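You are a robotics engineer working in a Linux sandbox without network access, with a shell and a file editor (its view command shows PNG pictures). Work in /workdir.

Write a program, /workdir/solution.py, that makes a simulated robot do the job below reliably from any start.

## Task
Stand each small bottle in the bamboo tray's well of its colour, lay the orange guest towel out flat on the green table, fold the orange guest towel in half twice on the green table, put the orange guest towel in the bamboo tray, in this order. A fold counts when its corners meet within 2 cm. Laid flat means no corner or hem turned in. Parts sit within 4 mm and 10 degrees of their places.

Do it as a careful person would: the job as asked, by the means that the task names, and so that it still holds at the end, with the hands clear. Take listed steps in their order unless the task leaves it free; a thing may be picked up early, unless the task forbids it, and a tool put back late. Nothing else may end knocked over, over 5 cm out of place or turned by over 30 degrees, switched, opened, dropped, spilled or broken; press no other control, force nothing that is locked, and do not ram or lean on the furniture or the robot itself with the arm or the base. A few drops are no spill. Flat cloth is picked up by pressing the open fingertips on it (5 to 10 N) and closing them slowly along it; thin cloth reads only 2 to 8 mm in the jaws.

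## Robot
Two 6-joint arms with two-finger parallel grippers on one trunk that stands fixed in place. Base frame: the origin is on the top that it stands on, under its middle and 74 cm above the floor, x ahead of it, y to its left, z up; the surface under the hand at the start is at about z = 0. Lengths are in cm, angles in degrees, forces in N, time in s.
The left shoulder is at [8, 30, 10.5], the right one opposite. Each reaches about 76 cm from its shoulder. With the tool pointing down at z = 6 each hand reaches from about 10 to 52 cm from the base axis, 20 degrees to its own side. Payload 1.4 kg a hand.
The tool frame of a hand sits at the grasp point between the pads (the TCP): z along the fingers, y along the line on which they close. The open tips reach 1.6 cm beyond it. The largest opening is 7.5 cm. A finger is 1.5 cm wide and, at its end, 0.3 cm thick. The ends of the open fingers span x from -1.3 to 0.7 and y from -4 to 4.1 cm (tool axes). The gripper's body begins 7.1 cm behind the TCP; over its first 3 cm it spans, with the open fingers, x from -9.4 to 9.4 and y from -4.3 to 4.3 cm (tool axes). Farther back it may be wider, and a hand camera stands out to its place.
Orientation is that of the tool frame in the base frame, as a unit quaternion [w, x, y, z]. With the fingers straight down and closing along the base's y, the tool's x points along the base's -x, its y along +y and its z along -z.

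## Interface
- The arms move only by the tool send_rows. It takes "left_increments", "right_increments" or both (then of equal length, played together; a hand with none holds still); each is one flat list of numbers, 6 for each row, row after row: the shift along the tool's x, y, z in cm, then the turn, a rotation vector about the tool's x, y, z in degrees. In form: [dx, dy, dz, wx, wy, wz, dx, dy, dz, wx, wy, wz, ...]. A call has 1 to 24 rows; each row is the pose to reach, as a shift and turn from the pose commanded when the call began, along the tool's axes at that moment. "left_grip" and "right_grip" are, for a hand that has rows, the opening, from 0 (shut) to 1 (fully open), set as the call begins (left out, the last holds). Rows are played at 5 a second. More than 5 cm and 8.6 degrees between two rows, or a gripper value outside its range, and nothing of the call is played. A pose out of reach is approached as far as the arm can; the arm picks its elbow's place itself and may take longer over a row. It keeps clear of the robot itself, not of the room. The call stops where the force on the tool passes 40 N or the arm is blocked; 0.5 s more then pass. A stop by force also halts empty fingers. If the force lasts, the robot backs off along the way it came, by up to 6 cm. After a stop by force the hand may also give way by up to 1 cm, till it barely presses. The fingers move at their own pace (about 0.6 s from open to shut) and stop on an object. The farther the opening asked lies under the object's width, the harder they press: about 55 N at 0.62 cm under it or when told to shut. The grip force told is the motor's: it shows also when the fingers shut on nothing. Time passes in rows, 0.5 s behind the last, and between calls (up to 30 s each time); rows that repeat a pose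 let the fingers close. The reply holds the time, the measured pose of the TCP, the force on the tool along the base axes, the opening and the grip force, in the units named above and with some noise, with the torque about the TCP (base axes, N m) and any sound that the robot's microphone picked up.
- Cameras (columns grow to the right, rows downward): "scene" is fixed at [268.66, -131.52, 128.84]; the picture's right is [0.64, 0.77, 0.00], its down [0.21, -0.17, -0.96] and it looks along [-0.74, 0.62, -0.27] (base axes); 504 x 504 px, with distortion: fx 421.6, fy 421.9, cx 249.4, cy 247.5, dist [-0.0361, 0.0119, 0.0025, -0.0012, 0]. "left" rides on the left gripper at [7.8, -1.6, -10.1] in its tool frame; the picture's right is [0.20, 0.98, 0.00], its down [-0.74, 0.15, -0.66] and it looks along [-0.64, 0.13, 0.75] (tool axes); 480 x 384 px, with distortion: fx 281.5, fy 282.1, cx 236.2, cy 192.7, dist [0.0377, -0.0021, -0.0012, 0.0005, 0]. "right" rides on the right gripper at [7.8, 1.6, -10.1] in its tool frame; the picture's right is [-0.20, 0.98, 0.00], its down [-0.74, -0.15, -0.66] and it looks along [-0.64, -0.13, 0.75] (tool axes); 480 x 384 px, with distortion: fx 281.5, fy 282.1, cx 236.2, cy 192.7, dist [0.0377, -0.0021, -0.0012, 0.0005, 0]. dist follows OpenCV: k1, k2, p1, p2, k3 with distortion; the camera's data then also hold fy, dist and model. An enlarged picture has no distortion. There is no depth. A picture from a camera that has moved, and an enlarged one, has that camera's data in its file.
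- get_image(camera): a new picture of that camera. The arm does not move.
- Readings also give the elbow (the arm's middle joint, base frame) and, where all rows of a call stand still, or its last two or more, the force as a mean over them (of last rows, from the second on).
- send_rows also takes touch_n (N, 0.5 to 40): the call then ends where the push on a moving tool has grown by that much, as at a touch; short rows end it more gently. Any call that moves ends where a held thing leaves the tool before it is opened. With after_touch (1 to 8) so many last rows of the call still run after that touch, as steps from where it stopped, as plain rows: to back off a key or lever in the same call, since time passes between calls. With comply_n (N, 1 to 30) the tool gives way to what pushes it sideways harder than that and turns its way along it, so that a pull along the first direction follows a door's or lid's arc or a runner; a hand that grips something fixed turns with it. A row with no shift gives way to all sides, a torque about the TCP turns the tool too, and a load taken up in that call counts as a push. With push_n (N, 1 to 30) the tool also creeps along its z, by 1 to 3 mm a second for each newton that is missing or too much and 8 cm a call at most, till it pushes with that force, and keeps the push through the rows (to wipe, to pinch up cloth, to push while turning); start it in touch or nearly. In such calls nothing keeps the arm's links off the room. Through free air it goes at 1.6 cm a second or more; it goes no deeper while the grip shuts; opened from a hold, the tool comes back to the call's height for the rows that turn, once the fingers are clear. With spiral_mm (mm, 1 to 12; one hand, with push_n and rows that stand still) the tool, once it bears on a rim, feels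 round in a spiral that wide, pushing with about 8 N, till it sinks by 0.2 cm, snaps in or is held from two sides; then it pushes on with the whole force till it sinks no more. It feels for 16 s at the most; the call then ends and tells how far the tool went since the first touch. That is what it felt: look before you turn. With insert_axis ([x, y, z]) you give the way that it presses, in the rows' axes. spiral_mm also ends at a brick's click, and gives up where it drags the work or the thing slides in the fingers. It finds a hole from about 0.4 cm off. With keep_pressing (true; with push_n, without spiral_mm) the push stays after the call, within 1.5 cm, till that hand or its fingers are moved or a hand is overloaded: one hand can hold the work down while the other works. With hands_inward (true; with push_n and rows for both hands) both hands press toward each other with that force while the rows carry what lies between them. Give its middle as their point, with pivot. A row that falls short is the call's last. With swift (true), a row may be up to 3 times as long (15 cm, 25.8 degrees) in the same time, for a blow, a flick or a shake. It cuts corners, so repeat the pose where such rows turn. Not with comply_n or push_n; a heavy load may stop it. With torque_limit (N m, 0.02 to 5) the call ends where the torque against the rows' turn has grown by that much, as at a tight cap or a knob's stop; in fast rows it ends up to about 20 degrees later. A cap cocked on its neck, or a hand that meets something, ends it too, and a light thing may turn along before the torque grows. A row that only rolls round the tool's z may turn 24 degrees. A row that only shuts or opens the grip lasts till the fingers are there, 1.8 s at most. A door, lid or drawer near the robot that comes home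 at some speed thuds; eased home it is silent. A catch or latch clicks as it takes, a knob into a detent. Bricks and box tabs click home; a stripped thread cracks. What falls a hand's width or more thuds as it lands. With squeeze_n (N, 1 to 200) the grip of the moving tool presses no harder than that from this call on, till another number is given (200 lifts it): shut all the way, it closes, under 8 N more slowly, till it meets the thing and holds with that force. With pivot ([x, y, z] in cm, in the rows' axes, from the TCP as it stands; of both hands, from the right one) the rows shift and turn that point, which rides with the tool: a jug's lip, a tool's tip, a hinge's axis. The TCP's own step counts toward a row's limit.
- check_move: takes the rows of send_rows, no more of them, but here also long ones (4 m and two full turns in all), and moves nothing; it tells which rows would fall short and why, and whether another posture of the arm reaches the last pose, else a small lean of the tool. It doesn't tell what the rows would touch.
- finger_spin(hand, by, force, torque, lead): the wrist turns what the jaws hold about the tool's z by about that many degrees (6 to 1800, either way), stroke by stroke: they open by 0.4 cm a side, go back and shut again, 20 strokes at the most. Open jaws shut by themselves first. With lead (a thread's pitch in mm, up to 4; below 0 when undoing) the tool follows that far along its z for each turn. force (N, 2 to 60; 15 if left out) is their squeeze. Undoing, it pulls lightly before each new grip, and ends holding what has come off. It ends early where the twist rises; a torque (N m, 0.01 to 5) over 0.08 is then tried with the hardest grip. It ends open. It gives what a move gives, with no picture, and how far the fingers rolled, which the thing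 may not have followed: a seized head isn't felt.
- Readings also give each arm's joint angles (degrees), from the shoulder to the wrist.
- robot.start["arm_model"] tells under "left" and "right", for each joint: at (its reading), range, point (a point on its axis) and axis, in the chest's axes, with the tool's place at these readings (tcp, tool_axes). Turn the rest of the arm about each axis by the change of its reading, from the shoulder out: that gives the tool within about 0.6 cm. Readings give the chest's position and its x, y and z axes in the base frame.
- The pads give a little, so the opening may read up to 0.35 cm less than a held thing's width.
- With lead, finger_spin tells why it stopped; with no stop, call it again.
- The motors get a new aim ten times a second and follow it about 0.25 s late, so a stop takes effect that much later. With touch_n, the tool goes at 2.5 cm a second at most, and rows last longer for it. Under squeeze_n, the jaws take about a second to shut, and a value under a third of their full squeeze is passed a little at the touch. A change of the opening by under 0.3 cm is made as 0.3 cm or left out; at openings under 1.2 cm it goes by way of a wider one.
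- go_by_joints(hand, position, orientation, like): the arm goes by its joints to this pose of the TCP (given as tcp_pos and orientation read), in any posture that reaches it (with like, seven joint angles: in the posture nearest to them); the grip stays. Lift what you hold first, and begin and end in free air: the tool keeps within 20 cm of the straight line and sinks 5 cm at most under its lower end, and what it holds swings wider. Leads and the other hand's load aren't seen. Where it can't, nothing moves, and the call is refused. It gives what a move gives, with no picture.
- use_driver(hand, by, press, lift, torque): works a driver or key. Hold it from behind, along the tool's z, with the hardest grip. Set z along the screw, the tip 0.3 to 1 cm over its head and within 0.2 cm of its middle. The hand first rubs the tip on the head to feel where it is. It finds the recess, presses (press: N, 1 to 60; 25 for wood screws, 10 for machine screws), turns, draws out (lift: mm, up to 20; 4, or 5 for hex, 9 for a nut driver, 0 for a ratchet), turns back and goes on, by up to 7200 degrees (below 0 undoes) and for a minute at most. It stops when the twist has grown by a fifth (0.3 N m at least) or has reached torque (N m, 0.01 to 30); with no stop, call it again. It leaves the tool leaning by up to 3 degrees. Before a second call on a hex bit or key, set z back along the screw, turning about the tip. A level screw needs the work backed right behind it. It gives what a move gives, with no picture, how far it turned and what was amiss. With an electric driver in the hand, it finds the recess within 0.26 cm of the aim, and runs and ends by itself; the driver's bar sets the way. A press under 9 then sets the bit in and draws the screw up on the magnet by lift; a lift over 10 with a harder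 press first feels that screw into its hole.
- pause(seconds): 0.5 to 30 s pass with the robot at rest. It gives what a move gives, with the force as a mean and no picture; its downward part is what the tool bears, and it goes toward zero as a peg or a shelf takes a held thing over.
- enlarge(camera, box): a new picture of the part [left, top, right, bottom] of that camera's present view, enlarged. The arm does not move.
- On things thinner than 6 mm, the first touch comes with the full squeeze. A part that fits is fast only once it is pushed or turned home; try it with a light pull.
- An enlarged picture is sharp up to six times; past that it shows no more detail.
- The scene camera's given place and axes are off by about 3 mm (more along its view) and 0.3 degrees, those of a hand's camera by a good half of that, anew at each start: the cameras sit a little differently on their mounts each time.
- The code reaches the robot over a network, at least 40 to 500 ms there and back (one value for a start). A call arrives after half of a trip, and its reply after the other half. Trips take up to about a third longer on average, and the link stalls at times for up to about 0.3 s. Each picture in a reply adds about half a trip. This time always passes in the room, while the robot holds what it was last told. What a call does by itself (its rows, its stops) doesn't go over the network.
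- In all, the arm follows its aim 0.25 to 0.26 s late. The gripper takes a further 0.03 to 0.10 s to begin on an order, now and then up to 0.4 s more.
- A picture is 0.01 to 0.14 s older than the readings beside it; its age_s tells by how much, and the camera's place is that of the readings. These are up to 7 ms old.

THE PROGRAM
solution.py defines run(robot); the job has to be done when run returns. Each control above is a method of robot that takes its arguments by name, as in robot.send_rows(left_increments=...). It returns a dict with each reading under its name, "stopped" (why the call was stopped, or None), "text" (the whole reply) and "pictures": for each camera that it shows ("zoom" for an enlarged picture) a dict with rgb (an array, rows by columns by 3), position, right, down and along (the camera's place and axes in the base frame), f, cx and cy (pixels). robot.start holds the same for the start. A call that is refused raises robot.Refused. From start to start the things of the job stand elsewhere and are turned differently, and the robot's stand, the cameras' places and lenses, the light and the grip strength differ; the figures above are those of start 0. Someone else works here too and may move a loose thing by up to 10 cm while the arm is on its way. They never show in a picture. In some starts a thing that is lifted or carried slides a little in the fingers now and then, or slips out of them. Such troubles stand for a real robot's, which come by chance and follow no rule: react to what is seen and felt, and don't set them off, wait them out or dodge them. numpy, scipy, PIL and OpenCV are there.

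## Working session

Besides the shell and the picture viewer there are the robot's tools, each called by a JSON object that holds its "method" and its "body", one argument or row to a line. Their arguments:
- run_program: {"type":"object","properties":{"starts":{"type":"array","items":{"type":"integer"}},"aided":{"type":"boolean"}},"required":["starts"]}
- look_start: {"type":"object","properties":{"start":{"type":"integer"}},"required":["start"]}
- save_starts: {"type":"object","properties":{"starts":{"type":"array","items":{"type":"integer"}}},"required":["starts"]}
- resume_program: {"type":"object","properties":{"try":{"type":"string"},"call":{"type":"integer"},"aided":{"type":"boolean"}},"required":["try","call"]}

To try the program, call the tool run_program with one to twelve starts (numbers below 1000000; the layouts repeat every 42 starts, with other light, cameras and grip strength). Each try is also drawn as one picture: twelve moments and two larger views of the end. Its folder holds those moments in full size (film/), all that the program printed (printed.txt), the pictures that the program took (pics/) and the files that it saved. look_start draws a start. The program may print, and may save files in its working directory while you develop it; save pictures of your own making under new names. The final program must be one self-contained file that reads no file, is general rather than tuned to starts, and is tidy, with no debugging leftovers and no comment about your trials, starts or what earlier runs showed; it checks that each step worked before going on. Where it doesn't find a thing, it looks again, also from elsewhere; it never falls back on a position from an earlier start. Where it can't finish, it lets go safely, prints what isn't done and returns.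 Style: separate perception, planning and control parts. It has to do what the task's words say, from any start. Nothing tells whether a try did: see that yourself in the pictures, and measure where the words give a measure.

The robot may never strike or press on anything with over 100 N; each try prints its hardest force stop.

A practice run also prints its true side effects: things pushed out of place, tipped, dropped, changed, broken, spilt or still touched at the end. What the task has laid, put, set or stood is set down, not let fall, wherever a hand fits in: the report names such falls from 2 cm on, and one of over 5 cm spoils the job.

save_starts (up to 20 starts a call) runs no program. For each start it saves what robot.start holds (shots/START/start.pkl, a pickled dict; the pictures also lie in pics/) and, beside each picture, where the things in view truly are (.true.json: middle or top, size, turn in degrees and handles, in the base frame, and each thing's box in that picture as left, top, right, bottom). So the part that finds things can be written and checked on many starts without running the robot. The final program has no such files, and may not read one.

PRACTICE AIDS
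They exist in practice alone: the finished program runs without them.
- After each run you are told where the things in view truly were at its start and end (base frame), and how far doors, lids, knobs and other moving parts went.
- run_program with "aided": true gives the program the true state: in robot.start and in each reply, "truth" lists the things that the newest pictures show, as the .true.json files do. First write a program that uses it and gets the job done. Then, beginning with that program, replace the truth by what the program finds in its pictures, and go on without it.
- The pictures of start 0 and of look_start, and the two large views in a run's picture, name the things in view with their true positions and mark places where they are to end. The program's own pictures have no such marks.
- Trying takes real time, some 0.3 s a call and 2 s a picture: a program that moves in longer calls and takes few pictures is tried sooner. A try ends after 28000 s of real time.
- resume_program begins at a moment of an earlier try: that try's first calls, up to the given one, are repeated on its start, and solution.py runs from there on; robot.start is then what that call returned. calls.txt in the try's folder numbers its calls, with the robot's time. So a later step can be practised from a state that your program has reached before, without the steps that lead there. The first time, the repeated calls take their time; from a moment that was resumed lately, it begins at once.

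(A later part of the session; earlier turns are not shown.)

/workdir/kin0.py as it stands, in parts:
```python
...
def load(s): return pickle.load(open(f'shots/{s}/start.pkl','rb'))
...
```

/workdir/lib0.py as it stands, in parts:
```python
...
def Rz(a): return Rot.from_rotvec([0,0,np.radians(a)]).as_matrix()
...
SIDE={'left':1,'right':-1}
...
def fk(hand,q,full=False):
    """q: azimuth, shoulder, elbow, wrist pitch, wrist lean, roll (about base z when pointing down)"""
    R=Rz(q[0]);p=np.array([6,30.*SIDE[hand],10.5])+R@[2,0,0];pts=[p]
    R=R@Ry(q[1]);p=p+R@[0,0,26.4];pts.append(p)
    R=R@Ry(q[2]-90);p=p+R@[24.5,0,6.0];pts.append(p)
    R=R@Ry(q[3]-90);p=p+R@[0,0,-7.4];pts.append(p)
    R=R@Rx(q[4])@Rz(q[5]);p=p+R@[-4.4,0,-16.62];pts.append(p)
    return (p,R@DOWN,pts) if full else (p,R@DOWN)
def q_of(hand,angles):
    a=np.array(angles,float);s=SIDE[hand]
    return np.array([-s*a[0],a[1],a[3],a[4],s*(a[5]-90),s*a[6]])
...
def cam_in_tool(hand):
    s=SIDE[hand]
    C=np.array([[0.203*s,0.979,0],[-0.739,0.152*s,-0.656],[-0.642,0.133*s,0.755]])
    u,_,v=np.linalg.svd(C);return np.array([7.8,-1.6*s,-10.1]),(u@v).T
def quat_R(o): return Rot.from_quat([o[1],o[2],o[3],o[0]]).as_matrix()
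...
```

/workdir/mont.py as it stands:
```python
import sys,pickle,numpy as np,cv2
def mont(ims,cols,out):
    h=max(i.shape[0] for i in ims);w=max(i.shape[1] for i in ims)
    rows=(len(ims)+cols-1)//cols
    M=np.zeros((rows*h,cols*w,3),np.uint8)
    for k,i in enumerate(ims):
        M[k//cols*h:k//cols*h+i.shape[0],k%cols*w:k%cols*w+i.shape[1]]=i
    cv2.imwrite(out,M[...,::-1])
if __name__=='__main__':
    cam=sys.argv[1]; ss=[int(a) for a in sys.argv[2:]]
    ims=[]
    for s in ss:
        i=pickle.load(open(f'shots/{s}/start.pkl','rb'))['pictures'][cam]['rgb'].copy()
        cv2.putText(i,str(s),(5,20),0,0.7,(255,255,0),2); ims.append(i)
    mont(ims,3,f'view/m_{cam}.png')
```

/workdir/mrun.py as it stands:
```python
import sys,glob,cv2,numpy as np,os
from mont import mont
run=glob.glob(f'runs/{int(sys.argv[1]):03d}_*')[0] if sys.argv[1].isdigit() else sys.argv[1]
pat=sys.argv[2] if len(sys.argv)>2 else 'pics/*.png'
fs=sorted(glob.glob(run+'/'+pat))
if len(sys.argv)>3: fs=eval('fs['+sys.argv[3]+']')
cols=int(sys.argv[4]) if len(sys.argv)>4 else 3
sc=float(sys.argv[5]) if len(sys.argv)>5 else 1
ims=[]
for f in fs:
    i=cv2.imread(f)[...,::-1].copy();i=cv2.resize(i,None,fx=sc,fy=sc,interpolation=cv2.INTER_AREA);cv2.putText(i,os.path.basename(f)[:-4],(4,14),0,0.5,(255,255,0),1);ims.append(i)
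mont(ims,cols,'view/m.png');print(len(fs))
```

{"method": "run_program", "body": {
  "starts": [7,2,14,31],
  "aided": true
}}

```text
start 7: the program ran to its end; ended at 80 s after 72 calls; force stops 0; side effects: none; picture: runs/013_start7/film.png
truly, at the start (base frame, cm): bamboo tray middle [38.0, 22.5, 1.3], turned 80.0 degrees; small hand cream bottle middle [39.6, -32.6, 4.3], turned 94.0 degrees; small bath foam bottle middle [49.3, -38.1, 4.3], turned 94.0 degrees; small shower gel bottle middle [45.8, -32.1, 4.3], turned 94.0 degrees; small sun lotion bottle middle [36.9, -39.0, 4.3], turned 94.0 degrees; small pillow mist bottle middle [43.1, -38.5, 4.3], turned 94.0 degrees; orange guest towel middle [40.5, -7.4, 2.0], its own corners [[37.7, -16.3, 0.3], [45.3, -4.3, 0.3], [49.2, 0.9, 2.8], [32.4, -15.0, 0.3]], 27% lying open; green table top [28.0, -5.0, 0.0], turned 90.0 degrees; bamboo tray top [40.6, 22.1, 0.6], turned 80.0 degrees; small grey tray middle [42.9, -35.4, 0.7], turned 94.0 degrees
truly, at the end (base frame, cm): bamboo tray middle [38.0, 22.5, 1.3], turned 80.0 degrees; small hand cream bottle middle [39.6, -32.6, 4.3], turned 94.0 degrees; small bath foam bottle middle [49.3, -38.1, 4.3], turned 94.0 degrees; small shower gel bottle middle [45.8, -32.1, 4.3], turned 94.0 degrees; small sun lotion bottle middle [36.9, -39.0, 4.3], turned 94.0 degrees; small pillow mist bottle middle [43.1, -38.5, 4.3], turned 94.0 degrees; orange guest towel middle [40.5, -7.4, 2.0], its own corners [[37.7, -16.3, 0.3], [45.3, -4.3, 0.3], [49.2, 0.9, 2.8], [32.4, -15.0, 0.3]], 27% lying open; green table top [28.0, -5.0, 0.0], turned 90.0 degrees; bamboo tray top [40.6, 22.1, 0.6], turned 80.0 degrees; small grey tray middle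 [42.9, -35.4, 0.7], turned 94.0 degrees
refused [-36.15 -44.33 107.49  56.31  33.56 -50.17] it found no way there; nothing moved

start 2: the program ran to its end; ended at 81 s after 74 calls; force stops 0; side effects: none; picture: runs/013_start2/film.png
truly, at the start (base frame, cm): bamboo tray middle [41.9, 25.6, 1.3], turned 98.0 degrees; small hand cream bottle middle [36.0, -32.8, 4.3], turned 111.0 degrees; small bath foam bottle middle [46.9, -35.4, 4.3], turned 111.0 degrees; small shower gel bottle middle [41.8, -30.7, 4.3], turned 111.0 degrees; small sun lotion bottle middle [35.3, -39.7, 4.3], turned 111.0 degrees; small pillow mist bottle middle [41.1, -37.5, 4.3], turned 111.0 degrees; orange guest towel middle [40.5, -7.4, 2.0], its own corners [[37.7, -16.3, 0.3], [45.3, -4.3, 0.3], [49.2, 0.9, 2.8], [32.4, -15.0, 0.3]], 27% lying open; green table top [28.0, -5.0, 0.0], turned 90.0 degrees; bamboo tray top [44.6, 26.0, 0.6], turned 98.0 degrees; small grey tray middle [40.0, -34.6, 0.7], turned 111.0 degrees
truly, at the end (base frame, cm): bamboo tray middle [41.9, 25.6, 1.3], turned 98.0 degrees; small hand cream bottle middle [36.0, -32.8, 4.3], turned 111.0 degrees; small bath foam bottle middle [46.9, -35.4, 4.3], turned 111.0 degrees; small shower gel bottle middle [41.8, -30.7, 4.3], turned 111.0 degrees; small sun lotion bottle middle [35.3, -39.7, 4.3], turned 111.0 degrees; small pillow mist bottle middle [41.1, -37.5, 4.3], turned 111.0 degrees; orange guest towel middle [40.5, -7.4, 2.0], its own corners [[37.7, -16.3, 0.3], [45.3, -4.3, 0.3], [49.2, 0.9, 2.8], [32.4, -15.0, 0.3]], 27% lying open; green table top [28.0, -5.0, 0.0], turned 90.0 degrees; bamboo tray top [44.6, 26.0, 0.6], turned 98.0 degrees; small grey tray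 middle [40.0, -34.6, 0.7], turned 111.0 degrees

start 14: the program ran to its end; ended at 71 s after 72 calls; force stops 0; side effects: none; picture: runs/013_start14/film.png
truly, at the start (base frame, cm): bamboo tray middle [41.9, 22.9, 1.3], turned 91.0 degrees; small hand cream bottle middle [38.6, -32.3, 4.3], turned 72.0 degrees; small bath foam bottle middle [45.5, -41.1, 4.3], turned 72.0 degrees; small shower gel bottle middle [44.5, -34.2, 4.3], turned 72.0 degrees; small sun lotion bottle middle [33.7, -37.2, 4.3], turned 72.0 degrees; small pillow mist bottle middle [39.6, -39.1, 4.3], turned 72.0 degrees; orange guest towel middle [40.5, -7.4, 2.0], its own corners [[37.7, -16.3, 0.3], [45.3, -4.3, 0.3], [49.2, 0.9, 2.8], [32.4, -15.0, 0.3]], 27% lying open; green table top [28.0, -5.0, 0.0], turned 90.0 degrees; bamboo tray top [44.6, 23.0, 0.6], turned 91.0 degrees; small grey tray middle [40.6, -36.2, 0.7], turned 72.0 degrees
truly, at the end (base frame, cm): bamboo tray middle [41.9, 22.9, 1.3], turned 91.0 degrees; small hand cream bottle middle [38.6, -32.3, 4.3], turned 72.0 degrees; small bath foam bottle middle [45.5, -41.1, 4.3], turned 72.0 degrees; small shower gel bottle middle [44.5, -34.2, 4.3], turned 72.0 degrees; small sun lotion bottle middle [33.7, -37.2, 4.3], turned 72.0 degrees; small pillow mist bottle middle [39.6, -39.1, 4.3], turned 72.0 degrees; orange guest towel middle [40.5, -7.4, 2.0], its own corners [[37.7, -16.3, 0.3], [45.3, -4.3, 0.3], [49.2, 0.9, 2.8], [32.4, -15.0, 0.3]], 27% lying open; green table top [28.0, -5.0, 0.0], turned 90.0 degrees; bamboo tray top [44.6, 23.0, 0.6], turned 91.0 degrees; small grey tray middle [40.6, -36.2, 0.7], turned 72.0 degrees
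refused [-36.15 -44.33 107.49  56.31  33.56 -50.17] it found no way there; nothing moved

start 31: the program ran to its end; ended at 68 s after 72 calls; force stops 0; side effects: none; picture: runs/013_start31/film.png
truly, at the start (base frame, cm): bamboo tray middle [40.9, 29.5, 1.3], turned 90.0 degrees; small hand cream bottle middle [38.6, -34.9, 4.3], turned 71.0 degrees; small bath foam bottle middle [45.4, -43.7, 4.3], turned 71.0 degrees; small shower gel bottle middle [44.5, -36.9, 4.3], turned 71.0 degrees; small sun lotion bottle middle [33.7, -39.7, 4.3], turned 71.0 degrees; small pillow mist bottle middle [39.5, -41.7, 4.3], turned 71.0 degrees; orange guest towel middle [40.5, -7.4, 2.0], its own corners [[37.7, -16.3, 0.3], [45.3, -4.3, 0.3], [49.2, 0.9, 2.8], [32.4, -15.0, 0.3]], 27% lying open; green table top [28.0, -5.0, 0.0], turned 90.0 degrees; bamboo tray top [43.6, 29.5, 0.6], turned 90.0 degrees; small grey tray middle [40.5, -38.8, 0.7], turned 71.0 degrees
truly, at the end (base frame, cm): bamboo tray middle [40.9, 29.5, 1.3], turned 90.0 degrees; small hand cream bottle middle [38.6, -34.9, 4.3], turned 71.0 degrees; small bath foam bottle middle [45.4, -43.7, 4.3], turned 71.0 degrees; small shower gel bottle middle [44.5, -36.9, 4.3], turned 71.0 degrees; small sun lotion bottle middle [33.7, -39.7, 4.3], turned 71.0 degrees; small pillow mist bottle middle [39.5, -41.7, 4.3], turned 71.0 degrees; orange guest towel middle [40.5, -7.4, 2.0], its own corners [[37.7, -16.3, 0.3], [45.3, -4.3, 0.3], [49.2, 0.9, 2.8], [32.4, -15.0, 0.3]], 27% lying open; bamboo tray top [43.6, 29.5, 0.6], turned 90.0 degrees; small grey tray middle [40.5, -38.8, 0.7], turned 71.0 degrees
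refused [-36.15 -44.33 107.49  56.31  33.56 -50.17] it found no way there; nothing moved
```

```bash
cd /workdir; ls -lt runs | head -5
```

```text
total 52
drwxr-xr-x 4 agent agent 4096 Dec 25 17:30 013_start7
drwxr-xr-x 4 agent agent 4096 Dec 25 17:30 013_start2
drwxr-xr-x 4 agent agent 4096 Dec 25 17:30 013_start14
drwxr-xr-x 4 agent agent 4096 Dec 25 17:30 013_start31
```

```bash
cd /workdir; python3 mrun.py runs/013_start7 'pics/*zoom.png' ':' 3 1
```

```text
5
```

View /workdir/view/m.png

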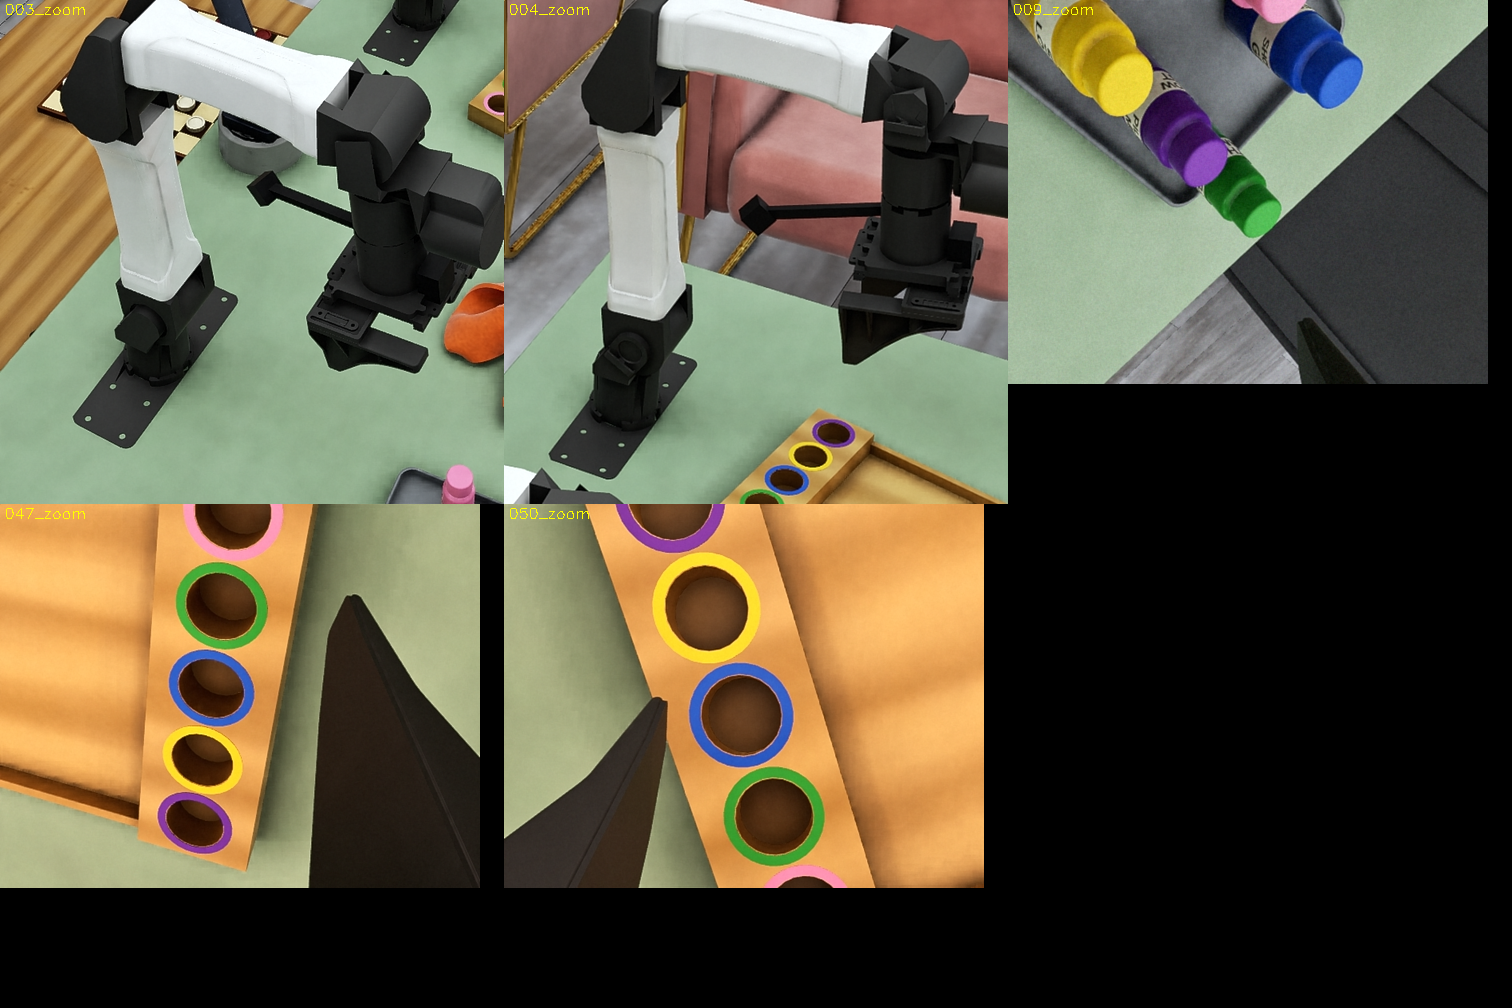

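```bash
cd /workdir; cat > col0.py <<'E'
import pickle,numpy as np,cv2
np.set_printoptions(precision=2,suppress=True,linewidth=160)
rows=[]
for s in range(44):
    d=pickle.load(open(f'shots/{s}/start.pkl','rb'))
    for h in('left','right'):
        im=d['pictures'][h]['rgb'];hsv=cv2.cvtColor(im.astype(np.float32)/255,cv2.COLOR_RGB2HSV);H,S,V=hsv.transpose(2,0,1)
        r=[]
        for nm,m in (('table',(H>65)&(H<170)&(S>.1)&(S<.45)&(V>.3)),('bamboo',(H>26)&(H<50)&(S>.35)&(V>.4)&(h=='left')),('towel',(H>5)&(H<25)&(S>.7)&(V>.5)),
            ('yellow',(H>35)&(H<62)&(S>.6)&(V>.5)&(h=='right')),('green',(H>90)&(H<160)&(S>.5)&(V>.3)),('blue',(H>195)&(H<245)&(S>.5)&(V>.3)),('purple',(H>255)&(H<305)&(S>.4)&(V>.3)),('pink',(H>315)&(S>.2)&(V>.6))):
            if m.sum()>400: rows.append((nm,*np.median(hsv[m],0),*np.median(im[m],0)))
for nm in dict.fromkeys(r[0] for r in rows):
    A=np.array([r[1:] for r in rows if r[0]==nm]);print(nm,len(A),'min',A.min(0),'med',np.median(A,0),'max',A.max(0))
E
python3 col0.py
```

```text
table 88 min [ 67.32   0.11   0.47 102.   121.    87.  ] med [ 96.36   0.21   0.68 149.5  173.5  139.  ] max [155.68   0.28   0.91 197.   232.   191.  ]
bamboo 44 min [ 32.28   0.46   0.6  152.   115.    57.  ] med [ 37.24   0.57   0.76 194.   149.    83.  ] max [ 44.     0.64   0.98 251.   209.   124.  ]
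towel 30 min [ 16.85   0.78   0.65 167.    60.    17.  ] med [ 18.88   0.84   0.82 208.5   90.5   32.5 ] max [ 22.12   0.9    0.95 242.   120.    53.  ]
yellow 28 min [ 42.82   0.8    0.6  154.   125.     8.  ] med [ 47.87   0.87   0.78 199.5  162.    26.5 ] max [ 53.81   0.95   1.   254.   228.    46.  ]
green 29 min [112.65   0.59   0.37  26.    95.    25.  ] med [120.     0.67   0.46  40.   118.    40.  ] max [128.35   0.75   0.69  66.   176.    69.  ]
blue 30 min [218.44   0.74   0.36   7.    29.    92.  ] med [222.74   0.83   0.49  23.    52.5  125.  ] max [225.35   0.92   0.89  56.   117.   226.  ]
purple 30 min [264.75   0.6    0.36  59.    25.    91.  ] med [274.08   0.67   0.5   90.5   42.5  128.5 ] max [286.55   0.78   0.71 144.    72.   181.  ]
pink 29 min [320.23   0.29   0.67 170.    82.   101.  ] med [340.21   0.45   0.81 206.   116.   142.  ] max [348.93   0.55   1.   254.   180.   225.  ]
```

```bash
cd /workdir; cat > per0.py <<'E'
from lib0 import *
from scipy.optimize import least_squares
from scipy import ndimage
class View:
    def __init__(s,pic,pos=None,C=None):
        s.rgb=pic['rgb'];s.pos=np.array(pic['position']) if pos is None else pos
        if C is None:
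            u,_,v=np.linalg.svd(np.array([pic['right'],pic['down'],pic['along']]).T);C=u@v
        s.C=C;s.K=np.array([[pic['f'],0,pic['cx']],[0,pic.get('fy',pic['f']),pic['cy']],[0,0,1.]]);s.dist=np.array(pic.get('dist',np.zeros(5)),float)
        im=s.rgb.astype(np.float32)/255;H,S,V=cv2.cvtColor(im,cv2.COLOR_RGB2HSV).transpose(2,0,1)
        m=(H>60)&(H<170)&(S>.07)&(S<.4)&(V>.35)
        g=np.array([150,174,139])/255/np.median(im[m],0) if m.sum()>2000 else np.ones(3)
        s.im=(im*g).astype(np.float32);s.hsv=cv2.cvtColor(cv2.GaussianBlur(s.im,(0,0),.7),cv2.COLOR_RGB2HSV)
    def project(s,P):
        X=(np.asarray(P,float)-s.pos)@s.C;z=np.maximum(X[...,2],1e-3);x=X[...,0]/z;y=X[...,1]/z;r=np.minimum(x*x+y*y,4)
        k1,k2,p1,p2,k3=s.dist;d=1+r*(k1+r*(k2+r*k3))
        return np.stack([s.K[0,0]*(x*d+2*p1*x*y+p2*(r+2*x*x))+s.K[0,2],s.K[1,1]*(y*d+p1*(r+2*y*y)+2*p2*x*y)+s.K[1,2]],-1)
    def ray(s,u):
        n=cv2.undistortPoints(np.array(u,float).reshape(-1,1,2),s.K,s.dist)[:,0];return (np.c_[n,np.ones(len(n))]@s.C.T).reshape(np.shape(u)[:-1]+(3,))
    def hit(s,u,z): d=s.ray(u);return s.pos+d*((z-s.pos[2])/d[...,2:])
    def sample(s,img,P):
        u=s.project(P).astype(np.float32);sh=u.shape[:-1];u=u.reshape(sh[0],-1,2)
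        o=cv2.remap(img,u[...,0],u[...,1],cv2.INTER_LINEAR,borderMode=cv2.BORDER_CONSTANT,borderValue=0);return o.reshape(sh+img.shape[2:])
HUES={'yellow':(42,62,.62),'green':(100,150,.42),'blue':(200,245,.45),'purple':(255,305,.4),'pink':(315,360,.22)}
def cmask(v,c):
    lo,hi,sm=HUES[c];H,S,V=v.hsv.transpose(2,0,1);return ((H>lo)&(H<hi)&(S>sm)&(V>.15)).astype(np.float32)
def circle(v,c,z,r,reach,n=48,fixed=False):
    a=np.linspace(0,2*np.pi,n,endpoint=False);D=np.c_[np.cos(a),np.sin(a)];c=np.array(c[:2],float)
    for it in range(3):
        t=np.linspace(-reach,reach,25);P=c+D[:,None]*(r+t)[None,:,None];P=np.dstack([P,np.full(P.shape[:2],z)])
        I=v.sample(v.im,P);G=np.linalg.norm(ndimage.gaussian_filter1d(I,1.5,axis=1,order=1),axis=2)
        k=G[:,1:-1].argmax(1)+1;i=np.arange(n);g0,g1,g2=G[i,k-1],G[i,k],G[i,k+1]
        off=t[k]+np.clip(.5*(g0-g2)/np.minimum(g0-2*g1+g2,-1e-9),-1,1)*(t[1]-t[0])
        ok=(g1>=g0)&(g1>=g2)&(I.max(2).min(1)>.03);w=np.minimum(g1/np.median(g1),1)*ok
        A=np.c_[D,np.ones(n)*(not fixed)];x=np.zeros(3)
        for s in(reach,.12,.06,.05):
            ww=w/(1+((off-A@x)/s)**2);x=np.linalg.solve(A.T@(A*ww[:,None])+1e-3*np.eye(3),A.T@(ww*off))
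        c=c+x[:2];good=(np.abs(off-A@x)<.07)&ok;r=r+x[2];reach=max(reach*.75,.22)
    return np.r_[c,z],r,good.mean()
def grid(c,half,step,z):
    t=np.arange(-half,half+step/2,step);X,Y=np.meshgrid(c[0]+t,c[1]+t,indexing='ij');return np.dstack([X,Y,np.full(X.shape,z)])
def ring(v,col,near,half=7):
    G=grid(near,half,.1,2.6);M=v.sample(cmask(v,col),G);t=np.arange(-24,25)*.1;r=np.hypot(*np.meshgrid(t,t))
    on=((r>1.58)&(r<1.95)).astype(np.float32);off=(r<1.35).astype(np.float32)
    S=cv2.filter2D(M,-1,on/on.sum()-off/off.sum(),borderType=cv2.BORDER_CONSTANT);i=np.unravel_index(S.argmax(),S.shape)
    if S[i]<.6: return None
    return circle(v,G[i],2.6,1.55,.25)
def cap(v,col,near,half=7):
    G=grid(near,half,.1,8.2);M=v.sample(cmask(v,col),G)>.5;M=cv2.morphologyEx(M.astype(np.uint8),cv2.MORPH_OPEN,cv2.getStructuringElement(cv2.MORPH_ELLIPSE,(17,17)))>0
    if not M.any():return None
    P=G[M][:,:2];d=np.linalg.norm(P-v.pos[:2],axis=1);p=P[d>d.max()-.15].mean(0);e=(p-v.pos[:2])/np.linalg.norm(p-v.pos[:2])
    return circle(v,p-e*1.1,8.2,1.15,.35)
E
cat > cal0.py <<'E'
from per0 import *
import sys
COL={'sun lotion':'yellow','bath foam':'green','shower gel':'blue','pillow mist':'purple','hand cream':'pink'}
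data={}
for st in (7,2,14,31):
    L=pickle.load(open(f'runs/013_start{st}/log.pkl','rb'));T=[o for l in L for o in l[2]['truth']]
    B={COL[o['name'][6:-7]]:np.array(o['centre'])+[0,0,3.9] for o in T if 'bottle' in o['name']}
    tr=[o for o in T if o['name']=='bamboo tray' and 'centre' in o][0]
    W=dict(zip(['pink','green','blue','yellow','purple'],np.array([[k*4.1,14,1.3] for k in range(-2,3)])@Rz(tr['yaw']).T+tr['centre']))
    for h in SIDE:
        obs=[];rs=[]
        for hh,last,r in L:
            if hh!=h: continue
            v=View(r['pictures'][h]);o={}
            for c in HUES:
                x=ring(v,c,W[c]) if h=='left' else cap(v,c,B[c])
                if x and x[2]>.6: o[c]=v.project(x[0]);rs.append(x[1])
            v.rgb=v.im=v.hsv=None
            obs.append((q_of(h,last[h+'_joint angles']),np.array(last[h+'_tcp_pos']),v,o))
        print(st,h,[len(o[3]) for o in obs],np.median(rs),np.std(rs))
        data[st,h]=(obs,W if h=='left' else B)
pickle.dump(data,open('cal0.pkl','wb'))
E
python3 cal0.py
cat > cal1.py <<'E'
from per0 import *
import copy
data=pickle.load(open('cal0.pkl','rb'))
for (st,h),(obs,T) in data.items():
    cols=list(T);T0=np.array([T[c] for c in cols])
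    def res(x,per=False):
        P=T0.copy();P[:,:2]+=x[12:22].reshape(5,2);P[:,2]+=x[22];r=[]
        for q,tcp,v,o in obs:
            p0,R0=fk(h,q);p,R=fk(h,q+x[:6]);w=copy.copy(v)
            w.pos=p+R@(R0.T@(v.pos-p0)+x[6:9]);w.C=R@Rot.from_rotvec(np.radians(x[9:12])).as_matrix()@R0.T@v.C
            r.append(np.array([w.project(P[cols.index(c)])-u for c,u in o.items()]).reshape(-1,2))
        if per:return r
        return np.r_[np.concatenate(r).ravel(),x[:6]/4,x[6:9]/.2,x[9:12]/.2,x[12:22]/(.05 if h=='right' else .5),x[22]/.05]
    s=least_squares(res,np.zeros(23),loss='soft_l1');r=res(s.x,True)
    print(st,h,'dq',s.x[:6],'cam',s.x[6:12],'rms',np.sqrt((np.concatenate(r)**2).mean()).round(2),'before',np.sqrt((np.concatenate(res(s.x*0,True))**2).mean()).round(1))
    print('    per view',np.array([np.linalg.norm(a.mean(0)) for a in r if len(a)]).round(1),'within',np.median([a.std(0).mean() for a in r if len(a)>2]).round(2))
    if h=='left':P=T0[:,:2]+s.x[12:22].reshape(5,2);print('    pitch',np.linalg.norm(np.diff(P,axis=0),axis=1),s.x[12:22].reshape(5,2).mean(0))
E
python3 cal1.py
```

```text
7 left [5, 5, 3, 4, 4, 5, 5, 4, 5, 5, 4, 4, 4, 5, 5, 3] 1.5021470620368294 0.02347586807516356
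7 right [4, 5, 5, 5, 4, 4, 5, 5, 5, 5, 5, 5, 4, 5, 4] 1.09355945490957 0.03554762142655439
2 left [2, 3, 3, 5, 2, 1, 4, 4, 5, 3, 5, 4, 3, 4, 5, 4] 1.4984397767220443 0.014894649309947862
2 right [2, 5, 5, 4, 5, 4, 4, 3, 3, 4, 5, 4, 3, 4, 4, 4] 1.0739506647713508 0.05340835798651268
14 left [3, 2, 2, 4, 1, 3, 1, 1, 1, 1, 4, 5, 5, 1, 5, 2] 1.4601537135518563 0.0409382553136493
14 right [4, 5, 4, 4, 5, 4, 4, 5, 4, 5, 5, 5, 3, 5, 4] 1.0789615235503855 0.032902495866997596
31 left [4, 4, 2, 3, 4, 5, 4, 2, 0, 3, 4, 5, 5, 4, 5, 4] 1.483225321576903 0.028107454641200347
31 right [4, 5, 4, 5, 4, 4, 5, 4, 5, 5, 4, 5, 2, 4, 5] 1.121040795115612 0.046952212494287535
7 left dq [ 0.63  0.9  -0.19  0.97  1.32  8.57] cam [ 0.22 -0.07 -0.27  0.04 -0.   -0.  ] rms 0.36 before 9.1
    per view [0.4 0.6 0.1 0.2 0.2 0.2 0.5 0.8 0.3 0.6 1.  0.2 0.8 0.2 0.2 0.1] within 0.1
    pitch [4.12 4.12 4.13 4.11] [-0.27  0.05]
7 right dq [-0.46 -0.15  0.43 -0.6   0.5  -0.21] cam [-0.04  0.15 -0.25  0.25 -0.13 -0.03] rms 2.12 before 3.5
    per view [0.8 0.8 0.6 0.4 0.2 0.6 0.3 0.5 0.7 4.7 0.5 0.1 3.  0.3 0.3] within 0.23
2 left dq [-0.22  0.26 -0.32  1.2   0.24 -2.12] cam [ 0.28  0.   -0.21 -0.03 -0.03 -0.  ] rms 0.42 before 4.7
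    per view [0.  0.5 0.9 0.5 0.8 0.6 0.6 0.3 0.2 0.3 0.2 0.4 0.8 0.3 0.9 0.7] within 0.11
    pitch [4.14 4.15 4.14 4.15] [-0.18  0.04]
2 right dq [-0.55 -1.79  2.87 -3.33  0.14 -5.35] cam [-0.2   0.06 -0.53  0.31  0.05 -0.01] rms 2.36 before 9.1
    per view [0.6 2.  1.  0.3 2.8 2.6 0.7 1.7 3.8 0.6 2.3 0.5 2.6 1.5 2.4 0.3] within 0.4
14 left dq [ 0.99  0.64 -0.49 -1.26 -3.15 -3.16] cam [ 0.09  0.   -0.59 -0.06 -0.1   0.  ] rms 0.51 before 11.6
    per view [0.5 0.3 0.8 1.2 0.5 0.5 0.4 0.9 0.4 0.2 0.5 0.6 0.5 1.  0.6 0.7] within 0.17
    pitch [4.14 4.1  4.08 4.13] [ 0.76 -0.15]
14 right dq [ 0.82  0.25 -0.2  -0.21 -1.7   0.32] cam [ 0.42 -0.06 -0.27  0.1  -0.73  0.02] rms 0.81 before 5.3
    per view [0.4 0.9 0.6 0.2 0.3 0.8 0.4 0.4 1.6 0.4 0.4 3.1 0.3 0.4 1. ] within 0.27
31 left dq [-0.73  1.35  0.01  2.78  0.3  -2.02] cam [ 0.13  0.2  -0.45 -0.05  0.12 -0.03] rms 0.57 before 10.7
    per view [1.  0.6 0.2 1.1 1.1 0.3 0.5 0.3 0.4 0.9 0.9 1.1 0.2 0.6 0.6] within 0.18
    pitch [4.07 4.1  4.1  4.08] [-1.24  0.02]
31 right dq [-0.11  0.29  0.05 -0.08  0.23  1.95] cam [ 0.3   0.03 -0.3   0.14 -0.36 -0.01] rms 1.68 before 2.8
    per view [0.8 0.9 0.7 0.9 0.7 1.4 0.8 0.8 0.7 0.5 4.2 0.3 0.8 2.  0.9] within 0.3
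```

```bash
cd /workdir
mkdir -p src; cat > src/10_geometry.py <<'E'
"""Stands the bottles in their wells, spreads the towel, folds it twice and puts it in the tray.

Lengths are in cm, angles in degrees, forces in N. The parts are: geometry, perception,
planning, control and the job itself.
"""
import itertools
from dataclasses import dataclass

import cv2
import numpy as np
from scipy import ndimage
from scipy.optimize import least_squares
from scipy.spatial.transform import Rotation

HANDS = ("left", "right")
SIDE = {"left": 1, "right": -1}
OTHER = {"left": "right", "right": "left"}
UP = np.array([0.0, 0.0, 1.0])

BOTTLE_RADIUS, BOTTLE_HEIGHT, CAP_RADIUS = 1.4, 7.8, 1.1
GREY_TRAY_FLOOR = 0.4
TRAY_LENGTH, TRAY_WIDTH, TRAY_TOP, TRAY_FLOOR = 33.6, 21.0, 2.6, 0.6
WELL_RADIUS, RING_RADIUS, WELL_PITCH, WELL_ROW_OFFSET = 1.52, 2.0, 4.1, 14.0
BED_OFFSET = 2.7


class Setback(Exception):
    """A step did not work out; the caller may look again and retry."""


# ======================================================================================
# Geometry: rotations, the arms' kinematics and clearances
# ======================================================================================

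FINGERS_DOWN = np.diag([-1.0, 1.0, -1.0])
JOINT_LOW = np.array([-148.0, -88.0, 22.0, -88.0, -88.0, -118.0])
JOINT_HIGH = np.array([148.0, 118.0, 175.0, 88.0, 88.0, 118.0])
SHOULDER_OFFSET, UPPER_ARM, WRIST_DROP = 2.0, 26.4, 7.4
FOREARM = np.array([24.5, 0.0, 6.0])
WRIST_TO_TCP = np.array([-4.4, 0.0, -16.62])
TIP_REACH, FULL_OPENING = 1.6, 7.5


def turn(axis, degrees):
    """Rotation matrices about the x, y or z axis (0, 1, 2) for any array of angles."""
    angle = np.radians(degrees)
    i, j = (axis + 1) % 3, (axis + 2) % 3
    matrix = np.zeros(np.shape(angle) + (3, 3))
    matrix[..., axis, axis] = 1
    matrix[..., i, i] = matrix[..., j, j] = np.cos(angle)
    matrix[..., j, i] = np.sin(angle)
    matrix[..., i, j] = -np.sin(angle)
    return matrix


def to_rotvec(matrix):
    return Rotation.from_matrix(matrix).as_rotvec(degrees=True)


def from_rotvec(degrees):
    return Rotation.from_rotvec(degrees, degrees=True).as_matrix()


def norm(vectors):
    return np.linalg.norm(vectors, axis=-1)


def unit(vectors):
    return vectors / np.maximum(norm(vectors), 1e-9)[..., None]


def heading(vector):
    return np.degrees(np.arctan2(vector[..., 1], vector[..., 0]))


def direction(degrees):
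    return np.stack([np.cos(np.radians(degrees)), np.sin(np.radians(degrees))], -1)


def across(vector):
    """The plane vector turned a quarter turn to the left."""
    return np.stack([-vector[..., 1], vector[..., 0]], -1)


def wrap(degrees):
    return (degrees + 180) % 360 - 180


def at_height(points, z):
    points = np.asarray(points, float)[..., :2]
    return np.concatenate([points, np.broadcast_to(z, points.shape[:-1])[..., None]], -1)


def tool_axes(yaw, lean=0.0):
    """Tool orientation with level jaws; the camera looks, and the fingers lean, toward yaw."""
    return turn(2, yaw) @ turn(1, -np.asarray(lean, float)) @ FINGERS_DOWN


@dataclass
class Block:
    """An upright obstacle on the table: a rectangle, grown by a radius."""
    centre: np.ndarray
    height: float
    half_size: tuple = (0.0, 0.0)
    yaw: float = 0.0
    radius: float = 0.0

    def side_distance(self, points):
        local = (points[..., :2] - self.centre[:2]) @ turn(2, self.yaw)[:2, :2]
        return norm(np.maximum(np.abs(local) - self.half_size, 0)) - self.radius

    def distance(self, points):
        beside, above = self.side_distance(points), points[..., 2] - self.height
        return np.hypot(np.maximum(beside, 0), np.maximum(above, 0)) + np.minimum(np.maximum(beside, above), 0)


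MAST = np.array([[0, 0, 1, 5.0]] + [[-0.16 * z, 0, z, 3.0] for z in range(6, 60, 5)] + [[-9, 0, 63, 7.0]])


def sphere_gap(first, second):
    """Least gap between two sets of spheres (x, y, z, radius), for each leading index."""
    first, second = first[..., :, None, :], second[..., None, :, :]
    return (norm(first[..., :3] - second[..., :3]) - first[..., 3] - second[..., 3]).min(axis=(-2, -1))


class Arm:
    """One arm's kinematics. Joints: swing, shoulder, elbow, wrist pitch, wrist lean, roll.

    The motors' readings differ from the true angles by `offsets`, and the camera sits off its
    stated place by `mount_shift` and `mount_turn`; the calibration estimates all three.
    """

    def __init__(self, hand):
        self.hand = hand
        self.side = SIDE[hand]
        self.base = np.array([6.0, 30.0 * self.side, 10.5])
        self.offsets = np.zeros(6)
        self.mount_shift = np.zeros(3)
        self.mount_turn = np.zeros(3)
        self.camera_place = np.array([7.8, -1.6 * self.side, -10.1])
        along = unit(np.array([-0.642, 0.133 * self.side, 0.755]))
        right = unit(np.array([0.133 * self.side, 0.642, 0.0]))
        self.camera_axes = np.column_stack([right, np.cross(along, right), along])

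    def links(self, angles):
        """Places and orientations along the arm, from the shoulder to the TCP."""
        angles = np.asarray(angles, float)
        swing = turn(2, angles[..., 0])
        upper = swing @ turn(1, angles[..., 1])
        fore = upper @ turn(1, angles[..., 2] - 90)
        wrist = fore @ turn(1, angles[..., 3] - 90)
        hand = wrist @ turn(0, angles[..., 4]) @ turn(2, angles[..., 5])
        shoulder = self.base + SHOULDER_OFFSET * swing[..., 0]
        elbow = shoulder + UPPER_ARM * upper[..., 2]
        pitch = elbow + fore @ FOREARM
        centre = pitch - WRIST_DROP * wrist[..., 2]
        return [(shoulder, upper), (elbow, fore), (centre, wrist), (centre + hand @ WRIST_TO_TCP, hand @ FINGERS_DOWN)]

    def read_pose(self, joints):
        """The TCP's pose as the robot reckons it."""
        return self.links(joints)[-1]

    def pose(self, joints):
        """The TCP's true pose at these joint readings."""
        return self.links(joints + self.offsets)[-1]

    def camera(self, joints):
        place, axes = self.pose(joints)
        return place + axes @ self.camera_place, axes @ self.camera_axes

    def read_joints(self, place, axes):
        """Inverse of read_pose; out of reach, the elbow comes out beyond its range."""
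        hand = axes @ FINGERS_DOWN
        centre = place - hand @ WRIST_TO_TCP - self.base
        swing = heading(centre)
        local = turn(2, -swing) @ hand
        pitch = np.arctan2(local[..., 0, 2], local[..., 2, 2])
        lean = -np.arcsin(np.clip(local[..., 1, 2], -1, 1))
        roll = np.arctan2(local[..., 1, 0], local[..., 1, 1])
        out = norm(centre[..., :2]) - SHOULDER_OFFSET + WRIST_DROP * np.sin(pitch)
        up = centre[..., 2] + WRIST_DROP * np.cos(pitch)
        fore = norm(FOREARM)
        cosine = (out ** 2 + up ** 2 - UPPER_ARM ** 2 - fore ** 2) / (2 * UPPER_ARM * fore)
        bend = np.arccos(np.clip(cosine, -1, 1))
        shoulder = np.arctan2(out, up) - np.arctan2(fore * np.sin(bend), UPPER_ARM + fore * np.cos(bend))
        elbow = bend + np.arctan2(FOREARM[2], FOREARM[0]) - np.maximum(cosine - 1, 0)
        rest = np.stack([shoulder, elbow, pitch + np.pi - shoulder - elbow, lean, roll], -1)
        return np.concatenate([swing[..., None], np.degrees(rest)], -1)

    def solve(self, place, axes):
        """Joint readings at which the TCP truly has this pose."""
        return self.read_joints(np.asarray(place, float), axes) - self.offsets

    @staticmethod
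    def joint_margin(joints):
        return np.minimum(joints - JOINT_LOW, JOINT_HIGH - joints).min(axis=-1)

    def spheres(self, joints, opening=FULL_OPENING, load=()):
        """Spheres covering the arm's links, its wrist and its hand with a load (tool frame)."""
        shoulder, elbow, wrist, tool = self.links(joints + self.offsets)
        jaw = opening / 2
        fingers = [[x, sign * (jaw + y), z, radius] for sign in (-1, 1) for x, y, z, radius in (
            (-0.2, 0.1, 1.0, 0.6), (-0.6, 0.4, -0.8, 1.0), (-1.4, 0.7, -3.2, 1.8),
            (-4.6, 0.3, -4.6, 1.6), (-8.0, 0.0, -5.4, 1.5))]
        body = [[-4.4, 0, -9.0, 4.8], [-4.4, 0, -13.0, 3.3], [3.0, -self.side, -11.0, 1.0], [*self.camera_place, 2.2]]

        def carried(frame, local):
            local = np.array(local, float)
            centres = frame[0][..., None, :] + local[:, :3] @ np.swapaxes(frame[1], -1, -2)
            return at_radius(centres, local[:, 3])

        post = carried(shoulder, [[0, 0, z, 4.3 if z == 0 else 3.5] for z in (0, 5, 10, 15, 20, 26)])
        foot = np.broadcast_to([*self.base[:2], 4.0, 4.2], post.shape[:-2] + (1, 4))
        fore = carried(elbow, [[x, 0, 6, 3.5] for x in (0, 6, 12, 18)] + [[*FOREARM, 4.0]])
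        motors = carried(wrist, [[0, 0, 1.5, 3.8], [5.5, 0, 0, 3.8]])
        return np.concatenate([foot, post, fore], -2), motors, carried(tool, fingers + body + list(load))

    def all_spheres(self, joints, opening=FULL_OPENING):
        return np.concatenate(self.spheres(joints, opening), -2)

    def clearance(self, joints, blocks=(), neighbour=None, opening=FULL_OPENING, load=(), floor=0.0):
        """Least gap to the arm itself, the mast, the other arm's spheres, blocks and a floor."""
        links, motors, hand = self.spheres(joints, opening, load)
        front = np.concatenate([motors, hand], -2)
        moving = np.concatenate([links[..., 3:, :], front], -2)
        gaps = [sphere_gap(hand, links), sphere_gap(motors, links[..., :7, :]), sphere_gap(moving, MAST),
                (front[..., 2] - front[..., 3]).min(-1) - floor]
        if neighbour is not None:
            gaps.append(sphere_gap(moving, neighbour))
        gaps += [(block.distance(front) - front[..., 3]).min(-1) for block in blocks]
        return np.min(gaps, axis=0)


def at_radius(centres, radii):
    return np.concatenate([centres, np.broadcast_to(radii, centres.shape[:-1])[..., None]], -1)


E
cat > t3.py <<'E'
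exec(open('src/10_geometry.py').read())
import lib0,pickle
np.set_printoptions(precision=2,suppress=True,linewidth=160)
a=Arm('right');q=np.array([[80,-22,85,85,-42,113.],[0,-5,95,85,0,0],[-17,-16,116,75,62,-76]])
p,R=a.read_pose(q);print(p-[lib0.fk('right',x)[0] for x in q],a.read_joints(p,R)-q,a.clearance(q));print(a.camera_axes.T,lib0.cam_in_tool('right')[1].T)
# the pose of the force stop
q=a.solve([20,-26,7],tool_axes(30));print(q,a.clearance(q,opening=0))
a=Arm('left')
for r in (9,10,12,14):
  for lean in (0,-10,-20,-30):
    yaw=np.arange(-135,136,15.);q=a.solve([6+r,30,8.2],tool_axes(yaw,lean));q2=a.solve([6+r,30,11],tool_axes(yaw,lean))
    c=np.minimum(a.clearance(q,opening=3),a.clearance(q2,opening=3));c[np.minimum(a.joint_margin(q),a.joint_margin(q2))<1]=-9
    print(r,lean,c.round(1))
E
python3 t3.py
```

```text
[[-0.  0.  0.]
 [-0.  0.  0.]
 [-0. -0.  0.]] [[ 0. -0.  0.  0.  0.  0.]
 [ 0. -0.  0. -0. -0.  0.]
 [ 0. -0.  0.  0. -0.  0.]] [3.08 3.72 2.34]
[[-0.2   0.98  0.  ]
 [-0.74 -0.15 -0.66]
 [-0.64 -0.13  0.76]] [[-0.2   0.98  0.  ]
 [-0.74 -0.15 -0.66]
 [-0.64 -0.13  0.75]]
[ 19.19 -17.48 131.89  65.59  -0.    10.81] 0.6872908881911979
9 0 [-9.  -9.  -9.  -1.  -0.5  0.1  0.7 -0.9 -1.7 -1.4 -0.1  1.4  0.8  0.1 -0.5 -1.  -9.  -9.  -9. ]
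9 -10 [-9.  -9.  -9.  -0.8 -0.2  0.5  0.4 -0.7 -1.2 -0.8  0.3  1.5  1.1  0.5 -0.2 -0.8 -9.  -9.  -9. ]
9 -20 [-9.  -9.  -9.  -9.   0.1  0.8  0.  -0.7 -0.9 -0.5  0.4  1.3  1.1  0.8  0.1 -9.  -9.  -9.  -9. ]
9 -30 [-9. -9. -9. -9. -9. -9. -9. -9. -9. -9. -9. -9. -9. -9. -9. -9. -9. -9. -9.]
10 0 [-9.  -9.  -0.3 -0.   0.4  1.1  1.1 -0.5 -1.4 -1.1  0.2  2.   1.7  1.1  0.4 -0.  -0.3 -9.  -9. ]
10 -10 [-9.  -9.  -0.2  0.2  0.7  1.4  1.1 -0.1 -0.6 -0.2  0.9  2.4  2.1  1.4  0.7  0.2 -0.2 -9.  -9. ]
10 -20 [-9.  -9.  -0.1  0.4  1.   1.8  0.7 -0.1 -0.3  0.1  1.   2.2  2.   1.8  1.   0.4 -0.1 -9.  -9. ]
10 -30 [-9. -9. -9. -9. -9. -9. -9. -9. -9. -9. -9. -9. -9. -9. -9. -9. -9. -9. -9.]
12 0 [ 0.3  1.2  1.6  1.9  2.4  3.   2.1  0.4 -0.5 -0.1  1.2  3.   3.7  3.   2.4  1.9  1.6  1.2  0.3]
12 -10 [-0.5  0.9  1.7  2.1  2.6  3.3  2.4  1.2  0.6  1.   2.1  3.6  3.7  3.3  2.6  2.1  1.7  0.9 -0.5]
12 -20 [-0.9  0.6  1.7  2.2  2.9  3.3  2.1  1.2  0.9  1.3  2.2  3.5  3.7  3.7  2.9  2.2  1.7  0.6 -0.9]
12 -30 [-9.   0.3  1.9  2.4  3.2  2.8 -9.  -9.  -9.  -9.  -9.  -9.  -9.   3.6  3.2  2.4  1.9  0.3 -9. ]
14 0 [-9.   3.   3.6  3.7  3.7  3.7  3.3  1.7  0.8  1.1  2.4  3.7  3.7  3.7  3.7  3.7  3.6  3.  -9. ]
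14 -10 [0.9 2.6 3.6 3.7 3.7 3.7 3.7 2.4 1.8 2.1 3.2 3.7 3.7 3.7 3.7 3.7 3.6 2.6 0.9]
14 -20 [0.4 2.1 3.6 3.6 3.6 3.7 3.4 2.5 2.1 2.5 3.4 3.7 3.7 3.7 3.6 3.6 3.6 2.1 0.4]
14 -30 [-0.3  1.7  3.5  3.5  3.6  3.6 -9.  -9.  -9.  -9.  -9.  -9.  -9.   3.6  3.6  3.5  3.5  1.7 -0.3]
```

```bash
cd /workdir; cat > t4.py <<'E'
exec(open('src/10_geometry.py').read())
import pickle,lib0
np.set_printoptions(precision=3,suppress=True,linewidth=160)
for st in (7,2,14,31):
    L=pickle.load(open(f'runs/013_start{st}/log.pkl','rb'))
    for h in HANDS:
        a=Arm(h);P=[];W=[];E=[]
        for hh,last,r in L:
            if hh!=h: continue
            c=r['pictures'][h];R=lib0.quat_R(last[h+'_orientation']);P.append(R.T@(c['position']-last[h+'_tcp_pos']))
            W.append(to_rotvec(R.T@np.array([c['right'],c['down'],c['along']]).T@a.camera_axes.T))
            E.append(a.read_joints(np.array(last[h+'_tcp_pos']),R)-lib0.q_of(h,last[h+'_joint angles']))
        print(st,h,np.mean(P,0),np.std(P,0),np.mean(W,0),np.std(W,0),np.std(E,0),c['f'],c['age_s'])
E
python3 t4.py; python3 - <<'E'
import cv2,numpy as np
for f,pts in (('050_zoom',[(205,105),(180,100),(235,210),(215,205),(400,100),(300,100),(165,150)]),('009_zoom',[(110,85),(30,20),(60,170),(200,140)])):
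    im=cv2.imread(f'/workdir/runs/013_start7/pics/{f}.png')[...,::-1];h=cv2.cvtColor(im.astype(np.float32)/255,cv2.COLOR_RGB2HSV)
    print([h[y,x].round(2).tolist() for x,y in pts])
E
```

```text
7 left [ 7.733 -1.566 -9.957] [0.055 0.059 0.039] [-0.003 -0.118 -0.085] [0.087 0.07  0.172] [0.078 0.038 0.042 0.051 0.057 0.113] 281.5 0.045
7 right [  7.782   1.633 -10.124] [0.064 0.039 0.032] [ 0.001 -0.067 -0.01 ] [0.079 0.075 0.07 ] [0.039 0.066 0.069 0.065 0.055 0.071] 281.5 0.025
2 left [ 7.748 -1.6   -9.946] [0.06  0.045 0.025] [-0.005 -0.118 -0.022] [0.075 0.12  0.098] [0.069 0.062 0.054 0.056 0.062 0.081] 281.5 0.036
2 right [  7.736   1.599 -10.084] [0.065 0.076 0.024] [-0.047 -0.021  0.011] [0.175 0.11  0.141] [0.068 0.042 0.069 0.076 0.062 0.07 ] 281.5 0.03
14 left [ 7.744 -1.594 -9.931] [0.055 0.083 0.038] [-0.02  -0.053 -0.021] [0.096 0.075 0.055] [0.048 0.049 0.062 0.068 0.052 0.072] 281.5 0.05
14 right [  7.767   1.582 -10.152] [0.081 0.08  0.05 ] [-0.04   0.008  0.018] [0.096 0.096 0.083] [0.068 0.062 0.05  0.047 0.078 0.086] 281.5 0.028
31 left [ 7.746 -1.573 -9.921] [0.063 0.055 0.031] [-0.063 -0.068 -0.043] [0.1   0.11  0.088] [0.086 0.049 0.059 0.05  0.062 0.099] 281.5 0.041
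31 right [  7.755   1.664 -10.11 ] [0.067 0.066 0.035] [-0.006 -0.042 -0.051] [0.061 0.068 0.057] [0.041 0.054 0.065 0.074 0.064 0.057] 281.5 0.033
[[27.6299991607666, 0.6600000262260437, 0.44999998807907104], [26.469999313354492, 0.7200000286102295, 0.3700000047683716], [26.469999313354492, 0.6700000166893005, 0.4000000059604645], [25.860000610351562, 0.7200000286102295, 0.3199999928474426], [35.0, 0.5699999928474426, 1.0], [27.5, 0.6600000262260437, 0.7099999785423279], [32.619998931884766, 0.6100000143051147, 0.9599999785423279]]
[[52.880001068115234, 0.7599999904632568, 0.9100000262260437], [70.58999633789062, 0.10000000149011612, 0.6600000262260437], [106.44999694824219, 0.17000000178813934, 0.7200000286102295], [274.7699890136719, 0.800000011920929, 0.4300000071525574]]
```

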